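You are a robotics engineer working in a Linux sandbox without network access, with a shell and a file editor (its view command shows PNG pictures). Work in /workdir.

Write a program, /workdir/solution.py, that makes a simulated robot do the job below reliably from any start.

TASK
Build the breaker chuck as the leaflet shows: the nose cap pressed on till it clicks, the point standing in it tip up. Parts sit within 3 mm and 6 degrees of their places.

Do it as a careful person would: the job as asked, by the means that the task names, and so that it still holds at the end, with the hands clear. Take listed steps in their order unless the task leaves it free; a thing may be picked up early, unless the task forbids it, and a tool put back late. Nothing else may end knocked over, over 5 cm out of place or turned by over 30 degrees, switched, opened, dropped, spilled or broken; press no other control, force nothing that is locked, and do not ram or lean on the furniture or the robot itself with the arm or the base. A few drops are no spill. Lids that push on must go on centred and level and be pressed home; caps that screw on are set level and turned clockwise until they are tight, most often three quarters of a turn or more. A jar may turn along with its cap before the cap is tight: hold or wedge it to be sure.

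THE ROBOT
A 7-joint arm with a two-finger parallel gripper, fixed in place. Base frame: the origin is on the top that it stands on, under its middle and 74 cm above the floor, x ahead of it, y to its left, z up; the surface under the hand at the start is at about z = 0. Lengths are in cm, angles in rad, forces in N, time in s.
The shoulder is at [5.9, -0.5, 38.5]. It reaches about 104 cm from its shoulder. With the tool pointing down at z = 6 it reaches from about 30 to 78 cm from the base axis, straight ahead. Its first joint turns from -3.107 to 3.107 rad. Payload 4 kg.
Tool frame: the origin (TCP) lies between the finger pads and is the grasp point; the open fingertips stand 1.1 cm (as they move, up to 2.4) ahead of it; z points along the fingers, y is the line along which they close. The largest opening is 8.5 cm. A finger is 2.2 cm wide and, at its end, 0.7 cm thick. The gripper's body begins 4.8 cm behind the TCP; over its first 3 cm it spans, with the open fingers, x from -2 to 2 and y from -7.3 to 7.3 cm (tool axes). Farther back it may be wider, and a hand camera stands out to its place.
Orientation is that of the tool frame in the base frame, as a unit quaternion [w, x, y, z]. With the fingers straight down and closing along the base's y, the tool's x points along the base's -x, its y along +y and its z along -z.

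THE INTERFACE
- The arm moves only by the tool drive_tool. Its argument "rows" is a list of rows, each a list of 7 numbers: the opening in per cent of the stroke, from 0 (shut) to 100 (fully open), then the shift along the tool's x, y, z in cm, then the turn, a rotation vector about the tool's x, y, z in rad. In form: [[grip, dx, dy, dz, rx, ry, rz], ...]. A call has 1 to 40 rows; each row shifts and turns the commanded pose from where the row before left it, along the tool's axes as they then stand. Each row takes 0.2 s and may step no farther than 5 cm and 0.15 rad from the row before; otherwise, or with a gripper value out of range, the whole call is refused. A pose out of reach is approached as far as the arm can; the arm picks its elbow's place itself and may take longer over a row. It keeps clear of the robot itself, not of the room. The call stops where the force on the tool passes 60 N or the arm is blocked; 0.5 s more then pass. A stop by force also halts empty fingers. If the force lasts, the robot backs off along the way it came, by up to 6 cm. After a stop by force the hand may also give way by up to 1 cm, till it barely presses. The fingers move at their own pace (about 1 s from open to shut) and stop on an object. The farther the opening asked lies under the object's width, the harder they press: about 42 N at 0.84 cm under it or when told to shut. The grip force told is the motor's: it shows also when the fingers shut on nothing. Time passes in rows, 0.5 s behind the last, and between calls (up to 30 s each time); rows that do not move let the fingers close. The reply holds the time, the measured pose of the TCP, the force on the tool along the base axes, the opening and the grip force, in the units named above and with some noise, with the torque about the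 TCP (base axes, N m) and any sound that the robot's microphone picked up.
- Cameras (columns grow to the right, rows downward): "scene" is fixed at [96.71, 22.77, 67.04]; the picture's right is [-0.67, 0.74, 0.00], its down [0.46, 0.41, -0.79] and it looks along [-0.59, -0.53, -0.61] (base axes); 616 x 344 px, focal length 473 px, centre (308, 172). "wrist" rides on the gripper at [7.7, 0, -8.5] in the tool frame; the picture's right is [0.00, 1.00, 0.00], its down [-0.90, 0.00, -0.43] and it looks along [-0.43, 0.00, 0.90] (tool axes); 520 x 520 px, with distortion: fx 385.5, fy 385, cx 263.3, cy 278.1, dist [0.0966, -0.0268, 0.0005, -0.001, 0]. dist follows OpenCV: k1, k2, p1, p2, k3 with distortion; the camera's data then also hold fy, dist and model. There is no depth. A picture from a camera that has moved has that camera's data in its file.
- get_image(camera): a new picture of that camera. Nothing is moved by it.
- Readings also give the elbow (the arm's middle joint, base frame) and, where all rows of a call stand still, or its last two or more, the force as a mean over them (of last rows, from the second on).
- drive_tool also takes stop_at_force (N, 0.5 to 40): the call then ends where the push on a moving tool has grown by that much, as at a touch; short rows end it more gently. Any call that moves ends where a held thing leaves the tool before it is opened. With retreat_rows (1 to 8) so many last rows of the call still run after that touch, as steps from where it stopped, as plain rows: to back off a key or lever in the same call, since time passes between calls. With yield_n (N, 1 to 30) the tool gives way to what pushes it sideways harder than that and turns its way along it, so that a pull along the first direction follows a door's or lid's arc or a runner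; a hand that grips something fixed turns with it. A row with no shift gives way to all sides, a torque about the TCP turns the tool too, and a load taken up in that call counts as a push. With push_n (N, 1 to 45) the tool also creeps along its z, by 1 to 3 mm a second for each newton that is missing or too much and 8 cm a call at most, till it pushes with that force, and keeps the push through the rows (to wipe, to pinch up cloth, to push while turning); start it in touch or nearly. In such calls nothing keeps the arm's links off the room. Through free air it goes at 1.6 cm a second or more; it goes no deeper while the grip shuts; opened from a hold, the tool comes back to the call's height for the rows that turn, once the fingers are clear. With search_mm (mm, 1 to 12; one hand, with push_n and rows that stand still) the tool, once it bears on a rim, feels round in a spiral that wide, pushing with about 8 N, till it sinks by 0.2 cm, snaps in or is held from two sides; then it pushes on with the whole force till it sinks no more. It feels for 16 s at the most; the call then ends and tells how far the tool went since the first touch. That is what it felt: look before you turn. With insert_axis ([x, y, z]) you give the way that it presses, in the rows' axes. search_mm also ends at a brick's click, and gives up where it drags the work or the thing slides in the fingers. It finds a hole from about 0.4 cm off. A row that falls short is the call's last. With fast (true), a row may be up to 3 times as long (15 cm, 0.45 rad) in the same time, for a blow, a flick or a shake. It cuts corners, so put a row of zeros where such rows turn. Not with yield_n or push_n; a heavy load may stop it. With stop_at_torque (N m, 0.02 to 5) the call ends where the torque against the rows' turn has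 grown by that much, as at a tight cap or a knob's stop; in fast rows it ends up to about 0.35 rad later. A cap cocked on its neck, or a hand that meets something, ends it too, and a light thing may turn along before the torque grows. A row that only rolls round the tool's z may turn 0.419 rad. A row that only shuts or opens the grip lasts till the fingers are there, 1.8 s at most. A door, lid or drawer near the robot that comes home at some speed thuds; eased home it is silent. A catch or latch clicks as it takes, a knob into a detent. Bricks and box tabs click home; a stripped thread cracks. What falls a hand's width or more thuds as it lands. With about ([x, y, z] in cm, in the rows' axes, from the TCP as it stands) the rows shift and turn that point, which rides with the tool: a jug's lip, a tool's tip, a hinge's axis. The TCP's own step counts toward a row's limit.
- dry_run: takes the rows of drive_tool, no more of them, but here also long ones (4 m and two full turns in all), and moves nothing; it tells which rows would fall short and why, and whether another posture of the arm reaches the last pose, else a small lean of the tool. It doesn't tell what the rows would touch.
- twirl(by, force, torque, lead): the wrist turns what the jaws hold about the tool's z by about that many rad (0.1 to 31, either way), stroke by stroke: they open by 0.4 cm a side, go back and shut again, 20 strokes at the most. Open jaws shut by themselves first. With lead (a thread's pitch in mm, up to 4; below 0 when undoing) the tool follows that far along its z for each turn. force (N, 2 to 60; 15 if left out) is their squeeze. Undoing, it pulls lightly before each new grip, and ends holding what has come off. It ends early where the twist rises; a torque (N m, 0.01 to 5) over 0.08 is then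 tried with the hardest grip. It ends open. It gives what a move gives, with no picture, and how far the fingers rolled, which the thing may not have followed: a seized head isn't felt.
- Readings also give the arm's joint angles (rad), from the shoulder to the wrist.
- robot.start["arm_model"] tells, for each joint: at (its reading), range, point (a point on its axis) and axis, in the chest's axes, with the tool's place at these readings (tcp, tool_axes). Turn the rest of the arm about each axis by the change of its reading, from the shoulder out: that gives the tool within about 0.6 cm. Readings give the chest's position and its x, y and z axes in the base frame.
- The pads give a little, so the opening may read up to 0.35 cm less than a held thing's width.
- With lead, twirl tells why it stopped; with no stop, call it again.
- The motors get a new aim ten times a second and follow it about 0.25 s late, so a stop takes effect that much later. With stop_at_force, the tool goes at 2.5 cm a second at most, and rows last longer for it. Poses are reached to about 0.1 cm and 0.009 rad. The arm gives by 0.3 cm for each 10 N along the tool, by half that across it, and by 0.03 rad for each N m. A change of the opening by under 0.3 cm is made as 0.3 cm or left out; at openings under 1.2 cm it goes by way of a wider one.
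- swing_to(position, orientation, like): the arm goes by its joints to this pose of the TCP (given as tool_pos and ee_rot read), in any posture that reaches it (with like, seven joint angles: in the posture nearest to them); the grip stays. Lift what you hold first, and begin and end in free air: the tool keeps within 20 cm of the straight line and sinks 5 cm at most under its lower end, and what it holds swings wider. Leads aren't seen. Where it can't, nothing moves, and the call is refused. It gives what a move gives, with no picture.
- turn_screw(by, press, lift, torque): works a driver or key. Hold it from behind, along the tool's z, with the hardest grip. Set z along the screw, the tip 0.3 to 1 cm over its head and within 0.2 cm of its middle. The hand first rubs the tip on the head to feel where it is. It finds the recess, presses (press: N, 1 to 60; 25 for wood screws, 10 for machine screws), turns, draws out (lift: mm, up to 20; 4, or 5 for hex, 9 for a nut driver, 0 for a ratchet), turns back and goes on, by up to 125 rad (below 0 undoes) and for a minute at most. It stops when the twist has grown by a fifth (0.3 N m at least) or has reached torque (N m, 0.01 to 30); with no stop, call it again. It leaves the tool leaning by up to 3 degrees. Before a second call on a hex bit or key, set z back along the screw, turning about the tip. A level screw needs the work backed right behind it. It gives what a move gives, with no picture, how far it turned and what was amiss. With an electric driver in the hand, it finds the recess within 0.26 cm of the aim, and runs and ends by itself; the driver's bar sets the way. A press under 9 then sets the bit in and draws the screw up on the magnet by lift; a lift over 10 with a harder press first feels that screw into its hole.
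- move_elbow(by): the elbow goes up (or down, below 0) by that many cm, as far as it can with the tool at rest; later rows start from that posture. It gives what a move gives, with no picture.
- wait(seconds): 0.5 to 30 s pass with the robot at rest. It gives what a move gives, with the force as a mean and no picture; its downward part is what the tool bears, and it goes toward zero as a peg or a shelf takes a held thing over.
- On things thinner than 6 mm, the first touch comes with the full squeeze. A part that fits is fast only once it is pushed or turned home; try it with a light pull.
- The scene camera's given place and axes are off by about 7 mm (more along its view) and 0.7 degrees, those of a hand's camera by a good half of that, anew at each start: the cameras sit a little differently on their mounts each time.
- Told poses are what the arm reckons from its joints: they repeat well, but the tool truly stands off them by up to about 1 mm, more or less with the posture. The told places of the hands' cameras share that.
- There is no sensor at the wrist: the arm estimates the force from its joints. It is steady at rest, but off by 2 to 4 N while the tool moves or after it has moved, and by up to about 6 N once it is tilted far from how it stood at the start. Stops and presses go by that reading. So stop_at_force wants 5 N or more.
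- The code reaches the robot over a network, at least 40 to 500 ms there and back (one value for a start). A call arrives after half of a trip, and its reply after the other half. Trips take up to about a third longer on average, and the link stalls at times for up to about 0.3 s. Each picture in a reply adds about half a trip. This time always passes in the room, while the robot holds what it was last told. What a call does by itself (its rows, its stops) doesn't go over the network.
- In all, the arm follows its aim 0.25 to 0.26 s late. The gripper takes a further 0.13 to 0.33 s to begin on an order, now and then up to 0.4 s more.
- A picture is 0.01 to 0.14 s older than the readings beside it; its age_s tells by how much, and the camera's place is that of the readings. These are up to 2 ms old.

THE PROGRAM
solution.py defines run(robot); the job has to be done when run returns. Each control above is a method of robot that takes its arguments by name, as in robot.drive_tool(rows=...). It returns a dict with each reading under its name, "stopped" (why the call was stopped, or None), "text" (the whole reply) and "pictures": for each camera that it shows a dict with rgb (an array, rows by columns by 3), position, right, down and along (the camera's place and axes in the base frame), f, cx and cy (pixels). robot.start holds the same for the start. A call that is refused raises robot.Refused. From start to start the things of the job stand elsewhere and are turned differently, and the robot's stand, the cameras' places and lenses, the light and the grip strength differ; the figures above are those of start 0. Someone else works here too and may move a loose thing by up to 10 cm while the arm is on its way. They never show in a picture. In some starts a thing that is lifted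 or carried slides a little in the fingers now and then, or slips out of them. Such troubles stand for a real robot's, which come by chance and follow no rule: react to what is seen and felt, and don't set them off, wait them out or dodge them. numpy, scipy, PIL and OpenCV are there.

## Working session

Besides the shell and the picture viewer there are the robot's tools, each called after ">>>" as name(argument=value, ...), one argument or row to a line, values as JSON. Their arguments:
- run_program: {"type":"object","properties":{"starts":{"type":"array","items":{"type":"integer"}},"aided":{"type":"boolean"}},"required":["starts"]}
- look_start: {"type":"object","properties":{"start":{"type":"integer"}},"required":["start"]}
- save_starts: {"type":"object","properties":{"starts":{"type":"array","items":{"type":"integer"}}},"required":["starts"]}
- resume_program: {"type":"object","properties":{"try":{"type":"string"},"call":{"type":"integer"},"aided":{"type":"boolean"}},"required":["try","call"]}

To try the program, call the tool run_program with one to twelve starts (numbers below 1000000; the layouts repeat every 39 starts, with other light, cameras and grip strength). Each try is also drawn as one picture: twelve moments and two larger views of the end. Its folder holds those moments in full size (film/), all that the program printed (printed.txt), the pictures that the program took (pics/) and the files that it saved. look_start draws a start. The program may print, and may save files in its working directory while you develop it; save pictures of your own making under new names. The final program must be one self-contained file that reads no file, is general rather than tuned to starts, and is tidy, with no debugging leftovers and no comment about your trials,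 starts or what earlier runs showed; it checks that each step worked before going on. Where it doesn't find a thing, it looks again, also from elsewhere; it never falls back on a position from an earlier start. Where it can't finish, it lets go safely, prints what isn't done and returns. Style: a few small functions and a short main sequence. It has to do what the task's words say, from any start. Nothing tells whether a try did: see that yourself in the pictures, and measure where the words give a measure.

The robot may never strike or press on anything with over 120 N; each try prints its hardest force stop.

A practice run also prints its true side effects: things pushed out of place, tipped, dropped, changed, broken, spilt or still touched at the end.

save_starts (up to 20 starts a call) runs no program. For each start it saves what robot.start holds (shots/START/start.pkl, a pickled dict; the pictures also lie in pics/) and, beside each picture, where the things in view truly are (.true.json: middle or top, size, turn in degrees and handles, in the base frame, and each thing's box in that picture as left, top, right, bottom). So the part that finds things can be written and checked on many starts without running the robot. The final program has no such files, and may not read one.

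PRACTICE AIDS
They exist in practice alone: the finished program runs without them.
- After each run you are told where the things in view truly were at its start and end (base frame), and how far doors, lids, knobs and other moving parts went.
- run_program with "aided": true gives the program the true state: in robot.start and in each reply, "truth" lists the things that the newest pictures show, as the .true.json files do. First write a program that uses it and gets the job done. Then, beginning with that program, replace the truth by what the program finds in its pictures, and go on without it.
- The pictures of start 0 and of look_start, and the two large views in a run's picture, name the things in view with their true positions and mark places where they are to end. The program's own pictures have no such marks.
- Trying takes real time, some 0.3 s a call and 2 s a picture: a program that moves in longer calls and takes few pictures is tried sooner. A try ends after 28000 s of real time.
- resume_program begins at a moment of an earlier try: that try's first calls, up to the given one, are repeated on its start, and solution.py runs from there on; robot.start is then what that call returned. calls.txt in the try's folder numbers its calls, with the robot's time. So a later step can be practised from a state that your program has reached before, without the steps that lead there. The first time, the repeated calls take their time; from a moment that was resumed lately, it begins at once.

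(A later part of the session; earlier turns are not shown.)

```bash
cd /workdir && cat src/70_job.py
```

```text
# ---------------------------------------------------------------- choosing a grasp

ABOVE = 8.0     # height from which the hand looks at a part before it takes it
RELEASE = 1.5   # how far over a part's width the fingers open to let it go


def grasp_pose(grip, tilt):
    """The tool's pose in the part's frame, with the camera towards x."""
    corner = 1.1 * (abs(np.cos(tilt)) + abs(np.sin(tilt)))
    pad = (grip.low + corner) * Z - np.sign(tilt) * max(corner - grip.bite, 0) * X
    return pose(pad) @ tool_turn(0, tilt) @ pose([0, grip.offset, 1.1 - fingertip(grip.width)])


def seats(arm, where, part):
    """The poses that the part may have in the chuck, and a cost for each."""
    if part not in ROLLERS:
        return [(where[SPINDLE] @ pose(part.seat * Z, a * Z), 0) for a in YAWS]
    pockets = [where[SPINDLE] @ pose(turn=a * Z) @ pose([POCKET_X, 0, part.seat]) for a in (0, np.pi)]
    pockets.sort(key=lambda T: -np.linalg.norm(T[:3, 3] - arm.model.foot))
    taken = [where[other] for other in ROLLERS if other is not part and other in where]
    return [(T @ pose(turn=a * Z), 10 * i) for i, T in enumerate(pockets) for a in (0, np.pi)
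            if all(apart(T, other) > 2 for other in taken)]


def best_seat(arm, where, held, posture=None):
    """The seat that the hand reaches best with the part held like this, and its cost."""
    part, grip = held.part, held.grip
    if grip.drop is None:
        return None, np.inf
    options, top = seats(arm, where, part), part.entry - part.seat
    cost = arm.model.cost(held.tool_at(np.array([T for T, _ in options])), [grip.drop + 0.1, top + 1, top + 5],
                          hand_balls(grip.width + 0.6), obstacles(where, part), posture)
    cost += [extra for _, extra in options]
    return options[cost.argmin()][0], cost.min()


def room_at(where, places):
    """How far each place is from the nearest thing."""
    return np.min([shape.distance(apply(inv(T), places)) for shape, T in obstacles(where)], axis=0)


def roll_clear(arm, where, part):
    """Rolls a part that lies against something a little towards the open side, under the fingertips."""
    T, opening = where.pop(part), 1.5
    ways = np.array([level(heading(T[:3, 2]) + a) for a in (np.pi / 2, -np.pi / 2)])
    way = ways[room_at(where, part.middle(T) + 2 * ways).argmax()]
    top = part.middle(T) + (part.width / 2 + fingertip(opening)) * Z
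    starts = list(product((0.7, 0.35, 0), heading(way) + np.array([0, np.pi])))
    tools = np.array([pose(top - back * way) @ tool_turn(yaw, 0) for back, yaw in starts])
    cost = arm.model.cost(tools, [0, ABOVE], hand_balls(opening), obstacles(where)) - [9 * back for back, _ in starts]
    note("roll", part.middle(T), way, cost)  # DEV
    if abs(T[2, 2]) < 0.5 and np.isfinite(cost.min()):
        tool, back = tools[cost.argmin()], starts[cost.argmin()][0]
        arm.grip(opening)
        arm.travel(shifted(tool, ABOVE * Z), where)
        arm.move(shifted(tool, -0.5 * Z), 0.2, force=6)
        arm.move(shifted(arm.aim, -0.1 * Z))
        arm.move(shifted(arm.aim, 2 * (back + 0.8) * way), 0.15)
        note("rolled", arm.tool[:3, 3] - tool[:3, 3], arm.reply["ft_force"])  # DEV
        arm.rise(1, 0.2)


def plan_grasp(arm, where, part):
    """The best tool pose to take the part, and how it will be held. A hold that can't put it in comes last."""
    standing, plans = abs(where[part][2, 2]) > 0.5, []
    for grip, end in product(part.grips if standing else part.side_grips, (UPRIGHT, part.flip)):
        for tilt in np.array(grip.tilts) * DEG:
            grasp = part.frame(grip) @ grasp_pose(grip, tilt)
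            tools = np.array([where[part] @ end @ pose(turn=a * Z) @ grasp for a in YAWS])
            tools = tools[(np.abs(tools[:, 2, 1]) < 0.1) & (tools[:, 2, 2] < -0.45)]
            if not len(tools):
                continue
            cost = arm.model.cost(tools, [0, 3, ABOVE], hand_balls(grip.width + grip.spare),
                                  obstacles(where, part), arm.joints)
            if part in ROLLERS and part in racked(where):
                cost += 5 * (1 - np.abs(tools[:, :3, 1] @ where[RACK][:3, 1]))
            if np.isfinite(cost.min()):
                held = Held(part, grip, inv(grasp if part.two_way else end @ grasp))
                onward = min(best_seat(arm, where, held)[1], 30 + 12 * held.pose[2, 2])
                liking = (2 if tilt > 0 or not standing else 6) * abs(tilt - grip.tilts[0] * DEG)
                plans.append((cost.min() + onward + liking * (1 if standing else 0.2), tools[cost.argmin()], held))
                note("option", tilt / DEG, cost.min(), onward, level=2)  # DEV
    if not plans:
        roll_clear(arm, where, part)
        raise Setback(f"the fingers can't get round the {part.name}")
    best = min(plans, key=lambda plan: plan[0])  # DEV
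    note("plan", part.name, where[part][:3, 3], "lean", lean(where[part]) / DEG, "cost", best[0], "tilt", (np.pi - lean(best[2].pose)) / DEG, "yaw", heading(-np.cross(best[1][:3, 1], Z)) / DEG)  # DEV
    return min(plans, key=lambda plan: plan[0])[1:]


# ---------------------------------------------------------------- taking a part

def racked(where):
    return [part for part in STEPS
            if part.in_rack and part in where and apart(where[part], where[RACK] @ pose(part.in_rack)) < 0.1]


def locate(view, where, part):
    """Measures the part anew in a close picture. False if it isn't there or rests in another way."""
    stock = racked(where)
    spot(view, where, [other for other in loose(where) if other is not part])
    if part in stock:
        where[RACK] = fit(view.without([(p, where[p]) for p in stock]), RACK, where[RACK], [1.2, 1.2, 0, 0, 0, 0.06])
        where.update({p: where[RACK] @ pose(p.in_rack) for p in stock})
        note("rack", where[RACK][:3, 3], edge_match(view, RACK, where[RACK]), "part", edge_match(view, part, where[part]))  # DEV
        return edge_match(view, part, where[part]) > 0.2
    view, middle = alone(view, where, part), part.middle(where[part])
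    as_known = shifted(where[part], -middle * [1, 1, 0])
    found, *rivals = [find(view, part, middle, 13, rest) for rest in [as_known, *part.rests]]
    found = best_of([found, nudged(view, part, where[part], 0.4)])
    note("close", part.name, found.merit, *([found.pose[:3, 3], lean(found.pose) / DEG] if found.merit else []), [f.merit for f in rivals])  # DEV
    where[part] = found.pose
    return found.merit > max(LIKELY - 0.05, best_of(rivals).merit - 0.12)


def hover(arm, where, part):
    """Brings the open hand over the part. Returns the tool's pose for the grasp, and how it will hold."""
    if part not in where and not search(arm, where, part):
        # the next try looks at the one place that the search leaves out
        where[part] = seats(arm, where, part)[0][0]
        raise Setback(f"the {part.name} is nowhere to be seen")
    for looks in range(5):
        tool, held = plan_grasp(arm, where, part)
        opening, over = min(held.grip.width + held.grip.spare, STROKE), shifted(tool, ABOVE * Z)
        if arm.opening != opening:
            arm.grip(opening)
        if looks and apart(over, arm.aim) < 1 and np.linalg.norm(turn_between(over, arm.aim)) < 0.3:
            return tool, held
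        arm.travel(over, where)
        if not locate(arm.look(), where, part):
            break
    del where[part]
    raise Setback(f"the {part.name} isn't where it was thought to be")


def sight_between_fingers(arm, held):
    """Makes sure that the part is still there, and learns how far along its line of sight the camera errs."""
    view, part = arm.look(), held.part
    T = arm.tool @ held.pose
    ray = unit(apply(T, part.height * Z) - view.eye)
    pivot = pose(T[:3, 3], Rotation.align_vectors([ray, arm.tool[:3, 1]], [Z, Y], [1e3, 1])[0].as_matrix())
    F = fit(view, part, T, [0.2, 0.3, 0.4, 0, 0, 0], pivot)
    note("between", (F[:3, 3] - T[:3, 3]) @ pivot[:3, :3], edge_match(view, part, F), truth(arm, part))  # DEV
    if edge_match(view, part, F) < 0.2:
        raise Setback(f"the {part.name} isn't between the fingers")
    held.bias = (F[:3, 3] - T[:3, 3]) @ ray * ray @ arm.tool[:3, :3]


def take(arm, where, part):
    """Grips the part and lifts it."""
    tool, held = hover(arm, where, part)
    arm.move(shifted(tool, (ABOVE - 1) * Z))
    reached = arm.move(shifted(tool, 1.5 * Z), 0.5, force=10) and arm.move(tool, 0.25, force=8)
    if part not in racked(where):
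        del where[part]
    if not reached:
        short = arm.tool[2, 3] - tool[2, 3]
        if short > 0.8:
            raise Setback(f"the fingers met something at the {part.name}")
        held.pose = inv(shifted(tool, short * Z)) @ tool @ held.pose
    if not part.in_rack:
        sight_between_fingers(arm, held)
    arm.grip(held.grip.width - held.grip.squeeze)
    note("gripped", arm.width, arm.reply["grip_force"], "off", (inv(tool) @ arm.tool)[:3, 3])  # DEV
    if arm.width < held.grip.width - 0.5 and held.grip.squeeze == 1:
        where.pop(part, None)
        raise Setback(f"the fingers missed the {part.name}")
    arm.held = held
    arm.rise(3, 0.6)
    arm.rise(ABOVE - 3, 2)
    watch(arm)
    where.pop(part, None)


def watch(arm):
    """Makes sure that the part is in the hand, and follows it if it has slid or turned. Returns the picture."""
    view, held = arm.look(), arm.held
    part, grip = held.part, held.grip
    flat = min(arm.width / part.width, 1) if part in (BUFFER, CAP) and grip.width == part.width else 1
    shape = copy(part)
    shape.edges = [edge * np.tile([1, flat, 1], 2) for edge in part.edges]
    T, y = arm.tool @ shifted(held.pose, held.bias), arm.tool[:3, 1]
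    pivot = pose(apply(arm.tool, (fingertip(grip.width) - 1.1) * Z),
                 Rotation.align_vectors([y, (T @ part.frame(grip))[:3, 2]], [Y, Z])[0].as_matrix())
    play = np.array([0.07, 0.06, 0.04, 0.003, 0.01, 0]) + 0.04 * bool(grip.offset) * np.r_[0, 0, 0, 1, 1, 0]
    slips = [(0, 0), (0.07, [0, 0, 1.6, 0, 0, 0])] + [(0.15, [0.25, 0, 0.3, 0, 0.21, 0])] * (not part.in_rack)
    fits = [(doubt, fit(view, shape, T, play + slip, pivot)) for doubt, slip in slips[:1 if grip.endwise else 3]]
    found = max((Find(edge_match(view, shape, F) - doubt, F) for doubt, F in fits), key=lambda f: f.merit)
    record("hand", part=part.name, hold=held.pose, bias=held.bias, tool=arm.tool, mount=arm.mount, width=arm.width)  # DEV
    D = inv(pivot) @ found.pose @ inv(T) @ pivot  # DEV
    note("in hand", D[:3, 3], turn_between(np.eye(4), D)[1] / DEG, [edge_match(view, shape, F) for _, F in fits], "w", arm.width, arm.reply["grip_force"], truth(arm, part), "SLID" * int(found.pose is not fits[0][1]))  # DEV
    if (found.merit < 0.25) if grip.squeeze < 1 else (arm.width < grip.width - 0.5):
        arm.held = None
    if not arm.held or found.merit < 0.15:
        raise Setback(f"the {part.name} isn't where it should be in the hand")
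    held.pose = shifted(inv(arm.tool) @ found.pose, -held.bias)
    return view


def free_places(arm, where):
    """Handy spots on the bench with room round them, the best first."""
    spots = np.array([arm.model.foot + r * level(a * DEG) for r in (45, 52, 59, 66) for a in range(-60, 91, 6)])
    far = np.linalg.norm(spots - where[SPINDLE][:3, 3], axis=1)
    return spots[np.argsort(far + 5 * np.maximum(12 - room_at(where, spots + Z), 0))[:6]]


def set_down(arm, where):
    """Puts the held part on a free spot: upright if the hand can (the point in its rack), else on its side."""
    where.pop(arm.held.part, None)
    held, spots = arm.held, free_places(arm, where)
    part, opening = held.part, held.grip.width + RELEASE
    rests = [(spot, UPRIGHT, 0) for spot in ([apply(where[RACK], part.in_rack)] if part is POINT else spots)]
    rests += [(spot, part.tipped(90) @ pose(turn=a * Z), 20) for spot in spots for a in (0, np.pi)]
    places = np.array([pose(spot, a * Z) @ rest for spot, rest, _ in rests for a in YAWS])
    cost = arm.model.cost(held.tool_at(places), [0.2, 3, ABOVE], hand_balls(opening), obstacles(where), arm.joints)
    cost += np.repeat([extra + 0.1 * i for i, (_, _, extra) in enumerate(rests)], len(YAWS))
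    cost += 2 * (places[:, :3, 2] * unit(places[:, :3, 3] - arm.model.foot)).sum(1)
    if not np.isfinite(cost.min()):
        raise Setback(f"there is no room to put the {part.name} down")
    place = places[cost.argmin()]
    note("set down", place[:3, 3], lean(place) / DEG, cost.min())  # DEV
    arm.travel(shifted(held.tool_at(place), 6 * Z), where)
    arm.move(shifted(held.tool_at(place), -0.05 * Z), 0.15, force=7)
    arm.let_go(opening)
    where[part] = place
    arm.rise(ABOVE + part.height - held.grip.low, 2)


# ---------------------------------------------------------------- putting it in

def line_up(arm, where, seat):
    """Brings the held part just over its rim. Returns the tool's pose for the seat."""
    held = arm.held
    over = (held.part.entry - held.part.seat + 0.6) * Z
    tool = held.tool_at(seat)
    for _ in range(3):
        arm.move(shifted(tool, over), 1.0, force=10)
        view = watch(arm)
        hidden = [(part, T) for part, T in {**where, held.part: arm.tool @ held.pose}.items() if part in STEPS]
        spindle = fit(view.without(hidden, rim=3), SPINDLE, where[SPINDLE], [0.1, 0.1, 0.05, 0.002, 0.002, 0.002])
        # this picture and the survey count alike
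        place = (seat[:3, 3] + apply(spindle @ inv(where[SPINDLE]), seat[:3, 3] + over) - over) / 2
        tool = held.tool_at(pose(place, seat[:3, :3]))
        note("line up", place + over - (arm.tool @ held.pose)[:3, 3], "spindle", spindle[:3, 3] - where[SPINDLE][:3, 3], "aim off", arm.tool[:3, 3] - arm.aim[:3, 3], turn_between(arm.aim, arm.tool) / DEG)  # DEV
        if apart(shifted(tool, over), arm.aim) < 0.35:
            arm.move(shifted(tool, over), 0.2)
            return tool
    raise Setback(f"the {held.part.name} can't be lined up")


def push_home(arm, tool):
    """Goes down to the tool pose unless something bears. Returns how far short of it the tool ends."""
    for force in (7, 10):
        through = arm.move(shifted(tool, -0.1 * Z), 0.2, force=force)
        note("push", arm.tool[:3, 3] - tool[:3, 3], arm.reply["ft_force"], arm.width, through)  # DEV
        if through or arm.tool[2, 3] - tool[2, 3] < 0.15:
            break
    return arm.tool[2, 3] - tool[2, 3]


def work_in(arm, where, seat):
    """Lowers the held part into its seat. If it catches on the rim, tries again a little to one side."""
    part, grip = arm.held.part, arm.held.grip
    well_in, nudge = np.clip(0.7 * (part.entry - part.seat - grip.drop), 0.3, 2), np.zeros(3)
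    for tries in range(5):
        short = push_home(arm, shifted(line_up(arm, where, shifted(seat, nudge)), grip.drop * Z))
        if short < (well_in if tries else 0.3):
            return
        if short > well_in:
            nudge = 0.09 * level(2.4 * tries)
    raise Setback(f"the {part.name} doesn't go in")


def put_in(arm, where, seat):
    """Carries the held part to its seat, lowers it in and lets go. A roller comes in from the side."""
    held = arm.held
    part, grip = held.part, held.grip
    over = (part.entry - part.seat + 0.6) * Z
    aside = (seat[:3, 3] - where[SPINDLE][:3, 3]) * [1, 1, 0] / POCKET_X
    arm.travel(shifted(held.tool_at(seat), over + aside + (9.5 if part in ROLLERS else 3.5) * Z), where)
    watch(arm)
    where[part] = seat
    if part in ROLLERS and not arm.move(shifted(held.tool_at(seat), over + aside + Z), force=12):
        raise Setback("the hand met something at the spindle")
    work_in(arm, where, seat)
    arm.let_go(grip.width + RELEASE)
    arm.move(shifted(arm.aim, 2 * Z + 0.7 * aside), 0.7)
    arm.rise(max(TUBE_TOP + 1, part.seat + part.height) + 3 - arm.aim[2, 3] + fingertip(arm.width))


def shows_seated(view, where, part, seat):
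    """Whether the picture shows the part's upper edges at this seat, and no better higher up."""
    shape = copy(part)
    shape.edges = [edge for edge in part.edges if edge[0, 2] > 0.3]
    shape.distance = lambda P: np.minimum(part.distance(P), SPINDLE.distance(apply(inv(where[SPINDLE]) @ seat, P)))
    shifts = grid([0.1, 0.1, 0.8], [0.05] * 3) + 0.7 * Z
    support = view.support(placed(seen(view, shape, seat), seat @ poses(np.c_[shifts, 0 * shifts])))
    here, higher = support[shifts[:, 2] < 0.22].max(), support[shifts[:, 2] > 0.42].max()
    note("check", part.name, here, [higher])  # DEV
    return here > max(0.38, higher - 0.05)


def press(arm, where, part, force, turns):
    """Presses a ring down the spindle with both fingertips, once for each of these turns of the hand."""
    opening, clear = 2.0 if part is CAP else 3.1, TUBE_TOP + 1.5 - part.seat
    top = pose(where[SPINDLE][:3, 3] + (part.seat + part.height + fingertip(opening)) * Z)
    arm.grip(opening)
    for turn in turns:
        tools = np.array([top @ tool_turn(a, 0) for a in flanking(where[SPINDLE], turn * DEG)])
        cost = arm.model.cost(tools, [0, clear], hand_balls(opening), obstacles(where, SPINDLE, *STEPS), arm.joints)
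        tool = tools[cost.argmin()]
        arm.travel(shifted(tool, (clear + 2) * Z), where)
        arm.move(shifted(tool, clear * Z), 1.0, force=10)
        arm.move(shifted(tool, -0.04 * force * Z), 0.12, force=force)
        note("press", part.name, part.seat + arm.tool[2, 3] - tool[2, 3], arm.reply["ft_force"], arm.width, arm.heard, truth(arm, part))  # DEV
        arm.move(shifted(tool, (clear + 2) * Z), 1.0)


def is_seated(arm, where, part):
    """Whether the part is seen in its seat, looking aslant from up to three sides. If not, it counts as lost.

    A ring that isn't seen there at once may hang on the tube, and is pressed down from two directions.
    """
    for turn in (0, 0.6, -0.6):
        view = look_at(arm, where, part.middle(where[part]), 20 + part.seat + part.height / 2,
                       50 * DEG, flanking(where[SPINDLE], turn))
        record("check", part=part.name, where={k.name: v for k, v in where.items()}, tool=arm.tool, mount=arm.mount, width=arm.width, seat=where[part]); note(truth(arm, part))  # DEV
        if shows_seated(view, where, part, where[part]):
            return True
        if turn == 0 and not part.in_rack:
            press(arm, where, part, 12, (0, 90))
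    del where[part]
    return False


def press_cap(arm, where):
    """Presses the cap on until it clicks."""
    for force, turn in ((22, 0), (30, 90), (38, 45)):
        press(arm, where, CAP, force, [turn])
        if "snap" in arm.heard or "click" in arm.heard:
            return
    raise Setback("the nose cap doesn't click")


# ---------------------------------------------------------------- the job

def back_off(arm, where):
    """After a setback: finds out whether the hand still holds anything, and lifts it into free air."""
    if arm.held:
        with suppress(Setback):
            arm.grip(arm.opening)
        with suppress(Setback):
            watch(arm)
    lowest = arm.aim @ (arm.held.pose if arm.held else pose(fingertip(arm.width) * Z))
    with suppress(Setback):
        arm.rise(TUBE_TOP + 4 - lowest[2, 3], 1.5)


def persist(arm, where, step, *what):
    """Does a step, anew after each setback."""
    for tries_left in reversed(range(10)):
        try:
            return step(arm, where, *what)
        except Setback as setback:
            note("SETBACK", setback, *[truth(arm, p) for p in what], level=-1)  # DEV
            state(arm, where, "setback " + " ".join(p.name for p in what))  # DEV
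            back_off(arm, where)
            if not tries_left:
                raise


def install(arm, where, part):
    """Gets the part into its seat from wherever it is, by way of the bench if it needs another grip."""
    for _ in range(5):
        if arm.held:
            set_down(arm, where)
        at_spindle = part in where and np.linalg.norm((where[part] - where[SPINDLE])[:2, 3]) < 3
        if at_spindle and is_seated(arm, where, part):
            return
        state(arm, where, part.name)  # DEV
        take(arm, where, part)
        seat, cost = best_seat(arm, where, arm.held, arm.joints)
        if np.isfinite(cost):
            put_in(arm, where, seat)
    raise Setback(f"the {part.name} won't stay in its seat")


def run(robot):
    arm, where, to_do = Arm(robot), {}, list(STEPS)
    try:
        persist(arm, where, survey)
        while to_do:
            arm.heard = ""
            persist(arm, where, install, to_do[0])
            if to_do[0] is CAP:
                persist(arm, where, press_cap)
            to_do.pop(0)
        print("The chuck is built.")
    except (Setback, robot.Refused) as setback:
        print(f"Stopped: {setback}. Not done: {', '.join(part.name for part in to_do)}.")
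        if arm.held:
            with suppress(Setback):
                set_down(arm, where)
    arm.rise(5)
```

```bash
cd /workdir && cat dev/x7.py && python dev/build.py dev/x7.py runs/027_start81 290 && cat src/60_survey.py src/40_hand.py
```

```text
def run(robot):
    global ECHO
    arm, where, st = resumed(robot)
    part = [p for p in STEPS if p.name in st['label']][0]
    try:
        persist(arm, where, install, part); note('done', level=-1)
    except Setback as why: note('FAILED', why, level=-1)
1538 lines


# ---------------------------------------------------------------- looking round

YAWS = np.arange(-180, 180, 15) * DEG
SURE, LIKELY = 0.58, 0.45       # merits of a find


def look_at(arm, where, place, distance, slant=0.0, sides=(0.0,)):
    """A wrist picture of the place from about this distance, slanting by this angle to one of these sides."""
    options = np.array(list(product(YAWS, np.arange(-25, 70, 10) * DEG, (1, 1.2))))
    tools = np.array([pose(place) @ tool_turn(a, t) @ pose(-apply(CAMERA, k * distance * Z))
                      for a, t, k in options])
    wanted = np.array([np.cos(slant) * Z + np.sin(slant) * level(side) for side in sides])
    cost = arm.model.cost(tools, [0], hand_balls(STROKE), obstacles(where))
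    cost += 12 * (1 - (-(tools @ CAMERA)[:, :3, 2] @ wanted.T).max(1)) + 0.5 * options[:, 1] ** 2 + 3 * options[:, 2]
    if not np.isfinite(cost.min()):
        raise Setback("there is no place to look from")
    note("look", place, options[cost.argmin()] / [DEG, DEG, 1], cost.min() - 3)  # DEV
    if arm.opening < STROKE:
        arm.grip(STROKE)
    arm.travel(tools[cost.argmin()], where)
    return arm.look()


def flanking(T, turn=0.0):
    """The two directions square to a pose's x axis, turned by this angle."""
    return heading(T[:3, 1]) + turn + np.array([0, np.pi])


def alone(view, where, thing):
    """The view without all the other things, but for those that the thing may stand on or before."""
    but = [thing, UNSEEN] + [RACK] * (thing in (*ROLLERS, POINT)) + [WALL] * (thing is LEAFLET)
    return view.without([(other, T) for other, T in obstacles(where) if other not in but], 2)


def find_anywhere(view, where, thing, rests=(UPRIGHT,)):
    near, radius = (where[SPINDLE][:3, 3], 60) if SPINDLE in where else (np.array([40, 10]), 70)
    found = best_of(find(alone(view, where, thing), thing, near, radius, rest) for rest in rests)
    note("spot", thing.name, found.merit, *([found.pose[:3, 3], lean(found.pose) / DEG] if found.merit else []), level=1)  # DEV
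    return Find(found.merit + 0.15 * (thing is SPINDLE), found.pose)


def loose(where):
    """The parts that stand upright on the bench."""
    return [part for part in STEPS if part in where and where[part][2, 3] < 0.1]


def spot(view, where, things):
    """Brings what is known of these upright things up to date with the picture."""
    for thing in things:
        known, clear = thing in where, alone(view, where, thing)
        if not known or in_sight(clear, thing, where[thing]):
            found = find(clear, thing, where[thing][:3, 3], 6) if known else find_anywhere(view, where, thing)
            note("refresh", thing.name, found.merit, *([found.pose[:3, 3], found.pose[:3, 3] - where[thing][:3, 3], 0] if known and found.merit else []), level=1 if known else 2)  # DEV
            if found.merit > (LIKELY if known and thing is SPINDLE else SURE):
                where[thing] = found.pose


def outlooks(arm, where):
    """Pictures of what is under the hand, then of the whole bench."""
    if SPINDLE in where:
        middle = where[SPINDLE][:3, 3]
        places = [middle + r * level(a * DEG) for r, n in ((14, 3), (28, 6)) for a in np.arange(n) * 360 / n]
    else:
        places = [arm.model.foot + 45 * level(a * DEG) for a in (30, 0, -30, 60, 90, -65)]
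    for i, place in enumerate([arm.tool[:3, 3] * [1, 1, 0], *places]):
        with suppress(Setback):
            view = look_at(arm, where, place, 50 if i else 40)
            spot(view, where, loose(where))
            yield view
        if i % 4 == 1:
            yield arm.overlook()


def inspect(arm, where, part, T):
    """Looks closely from two sides at what may be the part at this pose. Returns the find."""
    views = []
    for side in heading(T[:3, 2]) + np.array([0, np.pi]):
        with suppress(Setback):
            view = look_at(arm, {**where, part: T}, part.middle(T), 17 + 2 * part.size, 28 * DEG, [side])
            views.append(alone(view, where, part))
    found = identify(views, part, part.middle(T))
    record("inspect", part=part.name, where={k.name: v for k, v in where.items()}, T=T, views=[(v.camera, np.packbits(v.blind)) for v in views])  # DEV
    note("inspect", part.name, found.merit, *([part.middle(found.pose), lean(found.pose) / DEG] if found.merit else []), truth(arm, part)[:34])  # DEV
    return found


def leads(arm, where, thing):
    """Finds worth following up: the clear ones as the hand looks round, then the best of the doubtful ones."""
    followed, doubtful = [], []
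    for view in outlooks(arm, where):
        found = find_anywhere(view.without(followed, 4), where, thing, getattr(thing, "rests", [UPRIGHT]))
        if found.merit > SURE:
            followed.append((thing, found.pose))
            yield found
        elif found.merit > 0.35:
            doubtful.append(found)
    for found in sorted(doubtful, key=lambda found: -found.merit)[:6]:
        if all(apart(found.pose, T) > 4 for _, T in followed):
            followed.append((thing, found.pose))
            yield found


def search(arm, where, thing):
    """Looks from place to place until the thing is found and noted. False if it isn't."""
    best = best_of([])
    for found in leads(arm, where, thing):
        best = best_of([best, inspect(arm, where, thing, found.pose) if thing in STEPS else found])
        if best.merit > SURE:
            break
    if best.merit > LIKELY:
        where[thing] = best.pose
    return thing in where


def spindle_in(view, T, span):
    """The spindle's pose as this picture shows it, the pockets' direction included."""
    fits = [fit(view, SPINDLE, T @ pose(turn=a * Z), span) for a in (0, np.pi / 2)]
    return max(fits, key=lambda F: edge_match(view, SPINDLE, F))


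def calibrate(arm, where):
    """Measures the spindle from several sides, and with it how the camera sits on the hand."""
    outward, sightings = heading(where[SPINDLE][:3, 3] - arm.model.foot), []
    for side, slant, distance in ((0, 0, 28), (-100, 25, 25), (0, 40, 22), (100, 25, 25)):
        view = look_at(arm, where, where[SPINDLE][:3, 3] + 4 * Z, distance, slant * DEG, [outward + side * DEG])
        T = spindle_in(view, where[SPINDLE], [1.4, 1.4, 0.4, 0.008, 0.008, 0.04])
        note("calib", T[:3, 3], heading(T[:3, 0]) / DEG, edge_match(view, SPINDLE, T))  # DEV
        if edge_match(view, SPINDLE, T) > 0.45:
            sightings.append((view, T, arm.tool))
    if len(sightings) < 3:
        del where[SPINDLE]
        raise Setback("the spindle can't be measured")
    marks = np.vstack([rectangle(4.5, 4.5, 1.5)[::6, :3], circle(1, TUBE_TOP)[::6, :3], circle(2, 3.6)[::6, :3]])
    first = sightings[0][1]
    flip = [pose(turn=np.pi / 2 * round(turn_between(T, first)[2] / (np.pi / 2)) * Z) for _, T, _ in sightings]
    pixels = [view.project(apply(T @ F, marks)) for (view, T, _), F in zip(sightings, flip)]

    def misses(x):
        for view, _, tool in sightings:
            view.camera = tool @ CAMERA @ pose(x[:3], x[3:6])
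        P = apply(pose([x[6], x[7], 0], x[8] * Z), marks)
        found = [view.project(P) - uv for (view, _, _), uv in zip(sightings, pixels)]
        return np.r_[np.ravel(found) / 2, x[:3] / 0.4, x[3:6] / 0.008]

    x = least_squares(misses, np.r_[np.zeros(6), first[:2, 3], heading(first[:3, 0])], x_scale="jac").x
    note("mount", x[:3], x[3:6] / DEG, "spindle", x[6:8], x[8] / DEG, "rms px", 2 * misses(x)[:-6].std())  # DEV
    arm.mount = CAMERA @ pose(x[:3], x[3:6])
    turns = [pose([x[6], x[7], 0], (x[8] + a) * Z) for a in (0, np.pi / 2)]
    where[SPINDLE] = max(turns, key=lambda T: sum(edge_match(view, SPINDLE, T) for view, _, _ in sightings))
    note("pockets", [sum(edge_match(view, SPINDLE, T) for view, _, _ in sightings) for T in turns])  # DEV


def stock_rack(arm, where):
    """Finds which end of the rack holds the point, and notes the parts that stand in it."""
    for turn in (0, 0.8, -0.8):
        view = look_at(arm, where, where[RACK][:3, 3] + 6 * Z, 38, 25 * DEG, flanking(where[RACK], turn))
        rack = find(view, RACK, where[RACK][:3, 3], 7)
        if rack.merit < LIKELY:
            continue
        ends = [rack.pose @ pose(turn=a * Z) for a in (0, np.pi)]
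        merits = [merit(view, POINT, fit(view, POINT, T @ pose(POINT.in_rack), [0.4, 0.4, 0, 0, 0, 0])) for T in ends]
        note("rack ends", merits, rack.merit, rack.pose[:3, 3] - where[RACK][:3, 3])  # DEV
        if max(merits) > min(merits) + 0.15:
            where[RACK] = ends[np.argmax(merits)]
            where.update({part: where[RACK] @ pose(part.in_rack) for part in STEPS if part.in_rack})
            return
    del where[RACK]
    raise Setback("the point isn't seen in the rack")


def survey(arm, where):
    """Finds everything on the bench and measures the spindle closely."""
    things = [SPINDLE, RACK, LEAFLET, BUFFER, SLEEVE, SPRING, RING, CAP]
    if not where:
        spot(View(arm.robot.start["pictures"]["scene"]), where, things)
        arm.rise(43 - arm.aim[2, 3])
    for thing in things:
        if thing not in where and not search(arm, where, thing) and thing not in STEPS:
            raise Setback(f"the {thing.name} is nowhere to be seen")
        if thing is SPINDLE:
            # the scene camera errs for all things much as it does for the spindle
            view, before = look_at(arm, where, where[SPINDLE][:3, 3], 55), dict(where)
            spot(view, where, [SPINDLE])
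            error = before[SPINDLE][:3, 3] - where[SPINDLE][:3, 3]
            where.update({other: shifted(T, -error) for other, T in before.items() if other is not SPINDLE})
            spot(view, where, things[1:])
        if thing is LEAFLET:
            stock_rack(arm, where)
    calibrate(arm, where)
    with suppress(Setback):
        view = look_at(arm, where, apply(where[LEAFLET], [0, -6, 8]), 55, 25 * DEG, [heading(-where[LEAFLET][:3, 1])])
        spot(view, where, [LEAFLET, *loose(where)])


# ---------------------------------------------------------------- the hand and the arm's geometry

STROKE = 8.5
CAMERA = pose([7.68, 0, -8.48], -0.4443 * Y) @ pose(turn=np.pi / 2 * Z)     # in the tool's frame


def fingertip(opening):
    """How far the fingertips stand ahead of the TCP."""
    return np.sqrt(5.75 ** 2 - (opening / 2 - 0.55) ** 2) - 3.3


def tool_turn(yaw, tilt):
    """Fingers down with the camera towards `yaw`; a positive tilt leans the fingers that way."""
    return pose(turn=yaw * Z) @ pose(turn=np.pi * X) @ pose(turn=tilt * Y)


def finger_shape(opening):
    """The fingers as the wrist camera sees them."""
    y, z = opening / 2, fingertip(opening)
    pad = [(1.15, y, z), (1.15, y + 0.8, z), (1.15, y, z - 3.8), (1.15, y + 2.2, z - 3.8)]
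    link = [(1.5, y, z - 3.8), (1.5, y + 3, z - 3.8), (2, y + 5, -6), (2, min(y, 1), -7)]
    return Shape("fingers", [Hull(np.array(p) * [sx, sy, 1] for p in piece for sx in (1, -1))
                             for piece in (pad, link) for sy in (1, -1)])


def hand_balls(opening):
    """Balls that fill the hand: centre, radius and the room wanted round each."""
    y, z = opening / 2, fingertip(opening)
    half = [(x, y + 0.35, z - back, 0.35, 1) for x in (-0.75, 0, 0.75) for back in (0.35, 1.1, 2)]
    half += [(x, y + 0.8, z - 3, 0.8, 1) for x in (-0.35, 0.35)]
    half += [(0, y + 1.5, z - 4.6, 1.5, 2), (0, 5.3, -6.8, 2, 3), (0, 2.6, -6.8, 2, 1), (6.5, 3, -16, 3, 3)]
    middle = [(0, 0, -6.8, 2, 0.5), (0, 0, -10, 4, 3), (8.3, 0, -9.8, 2.4, 3), (5, 0, -12.5, 2.8, 3),
              (-3.4, 0, -11, 2.8, 3)] + [(0, 0, back, 4.8, 3) for back in (-15, -20, -25, -31)]
    return np.vstack([half, np.array(half) * [1, -1, 1, 1, 1], middle])


class Kinematics:
    """The arm's joints; all methods take stacks of postures or poses."""

    def __init__(self, start):
        model, chest = start["arm_model"], pose(start["chest position"], np.array(start["chest axes"]).T)
        self.at, self.limits = np.array(model["at"]), np.array(model["range"])
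        self.points, self.axes = apply(chest, model["point"]), unit(np.array(model["axis"]) @ chest[:3, :3].T)
        turn = Rotation.from_matrix(np.array(model["tool_axes"]).T).as_matrix()
        self.tool = chest @ pose(model["tcp"], turn)
        self.foot = self.points[0] * [1, 1, 0]
        self.upper, self.fore, self.hand = (np.linalg.norm(b - a) for a, b in (
            self.points[[1, 3]], self.points[[3, 5]], (self.points[5], self.tool[:3, 3])))

    def forward(self, q):
        """The tool poses, and a point on and the axis of each joint."""
        T, points, axes = np.tile(np.eye(4), (len(q), 1, 1)), [], []
        for point, axis, angles in zip(self.points, self.axes, (q - self.at).T):
            points.append(T[:, :3, :3] @ point + T[:, :3, 3])
            axes.append(T[:, :3, :3] @ axis)
            T = T @ pose(point) @ poses(np.outer(angles, np.r_[0, 0, 0, axis])) @ pose(-point)
        return T @ self.tool, np.stack(points, 1), np.stack(axes, 1)

    def solve(self, T):
        """Elbow-up postures for these tool poses; NaN where one is out of reach."""
        wrist = T[:, :3, 3] - self.hand * T[:, :3, 2]
        way = wrist - self.foot - self.points[1, 2] * Z
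        q, free = np.zeros((len(T), 7)), [0, 1, 3]
        bend = ((way ** 2).sum(1) - self.upper ** 2 - self.fore ** 2) / (2 * self.upper * self.fore)
        q[:, 0], q[:, 3] = heading(way.T), np.arccos(np.clip(bend, -0.9, 0.99))
        q[:, 1] = np.arccos(unit(way)[:, 2]) - q[:, 3] * self.fore / (self.upper + self.fore)
        for _ in range(4):
            _, points, axes = self.forward(q)
            J = np.cross(axes[:, free], points[:, 5:6] - points[:, free])
            miss = (wrist - points[:, 5])[..., None]
            q[:, free] += np.linalg.solve(J @ J.swapaxes(1, 2) + np.eye(3), J @ miss)[..., 0].clip(-0.3, 0.3)
        straight, points, _ = self.forward(q)
        M = T[:, :3, :3].swapaxes(1, 2) @ straight[:, :3, :3]
        side = np.where(M[:, 2, 0] > 0.25 * np.abs(M[:, 2, 1]), -1, 1)
        q[:, 4] = np.arctan2(side * M[:, 2, 1], -side * M[:, 2, 0])
        q[:, 5] = side * np.arccos(M[:, 2, 2].clip(-1, 1))
        q[:, 6] = np.arctan2(side * M[:, 1, 2], side * M[:, 0, 2])
        q[np.linalg.norm(wrist - points[:, 5], axis=1) > 0.2] = np.nan
        return q

    def strain(self, q):
        """A cost for postures near a joint's limit, a stretched elbow or a straight wrist."""
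        room = np.minimum(q - self.limits[:, 0], self.limits[:, 1] - q)
        room[:, 3] = np.minimum(room[:, 3], q[:, 3] - 0.12)
        cost = 3 * (np.maximum(1 - room / 0.45, 0) ** 2).sum(1) + np.maximum(1 - np.abs(q[:, 5]) / 0.3, 0)
        return np.where((room > 0.07).all(1), cost + 0.1 * np.abs(q[:, 4]) + 0.1 * np.abs(q[:, 6]), np.inf)

    def crowding(self, q, balls, obstacles):
        """A cost for how near the hand's balls and the forearm come to the (shape, pose) obstacles."""
        T, points, _ = self.forward(np.nan_to_num(q))
        forearm = np.linspace(points[:, 3], points[:, 5], 5, endpoint=False).swapaxes(0, 1)
        centres = np.concatenate([placed(balls[:, [0, 1, 2] * 2], T)[..., :3], forearm], axis=1)
        radius, wanted = np.vstack([balls[:, 3:], [(5, 4)] * 5]).T
        gaps = [np.where(wanted > 1, centres[..., 2] - 1, 10 * centres[..., 2] - 3) - radius]
        gaps += [shape.distance(apply(inv(P), centres)) - radius for shape, P in obstacles]
        least = (np.array(gaps) / wanted).min(-1)
        return np.where(least.min(0) > 0, 4 * (np.maximum(1 - least, 0) ** 2).sum(0), np.inf)

    def cost(self, T, rises, balls, obstacles, posture=None):
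        """The cost of each tool pose with those at these heights above it, and of getting there from the posture."""
        costs = []
        for rise in rises:
            q = self.solve(pose(rise * Z) @ T)
            cost = self.strain(q)
            able = np.isfinite(cost)
            if able.any():
                cost[able] += self.crowding(q[able], balls, obstacles)
                cost[able] += 0 if posture is None else 0.15 * np.abs(q[able] - posture).sum(1)
            costs.append(cost)
        return np.max(costs, axis=0)
```

>>> resume_program(
  try="027_start81",
  call=290,
  aided=true,
)

```text
start 81: the program ran to its end; ended at 861 s after 54 calls; force stops 0; side effects: none; picture: runs/029_start81/film.png
truly, at the start (base frame, cm): locking roller middle [35.3, 35.6, 3.4], turned 9.0 degrees; locking roller middle [39.5, 36.3, 3.4], turned 9.0 degrees; locking ring middle [67.3, 34.9, 1.1], turned -68.0 degrees; coil spring middle [76.5, 33.4, 1.2], turned -7.0 degrees; buffer ring middle [58.1, 45.3, 0.6], turned 127.0 degrees; grip sleeve middle [82.7, 45.4, 2.0], turned -116.0 degrees; short breaker point middle [30.8, 34.9, 8.4], turned 9.0 degrees; rubber nose cap middle [23.9, 38.4, 0.9], turned 180.0 degrees
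truly, at the end (base frame, cm): locking ring middle [54.5, 34.7, 4.7], turned 10.0 degrees; grip sleeve middle [54.6, 34.5, 7.7], turned -124.0 degrees; short breaker point middle [54.5, 34.6, 14.0], turned 177.0 degrees; rubber nose cap middle [54.5, 34.6, 10.7], turned -126.0 degrees
[308] SETBACK the fingers can't get round the point TRUE [47.5, 50.2, 0.9] tilt 90 in tool [-0.86  0.13  4.27]
[344] done
calls 344 cpu 10
```

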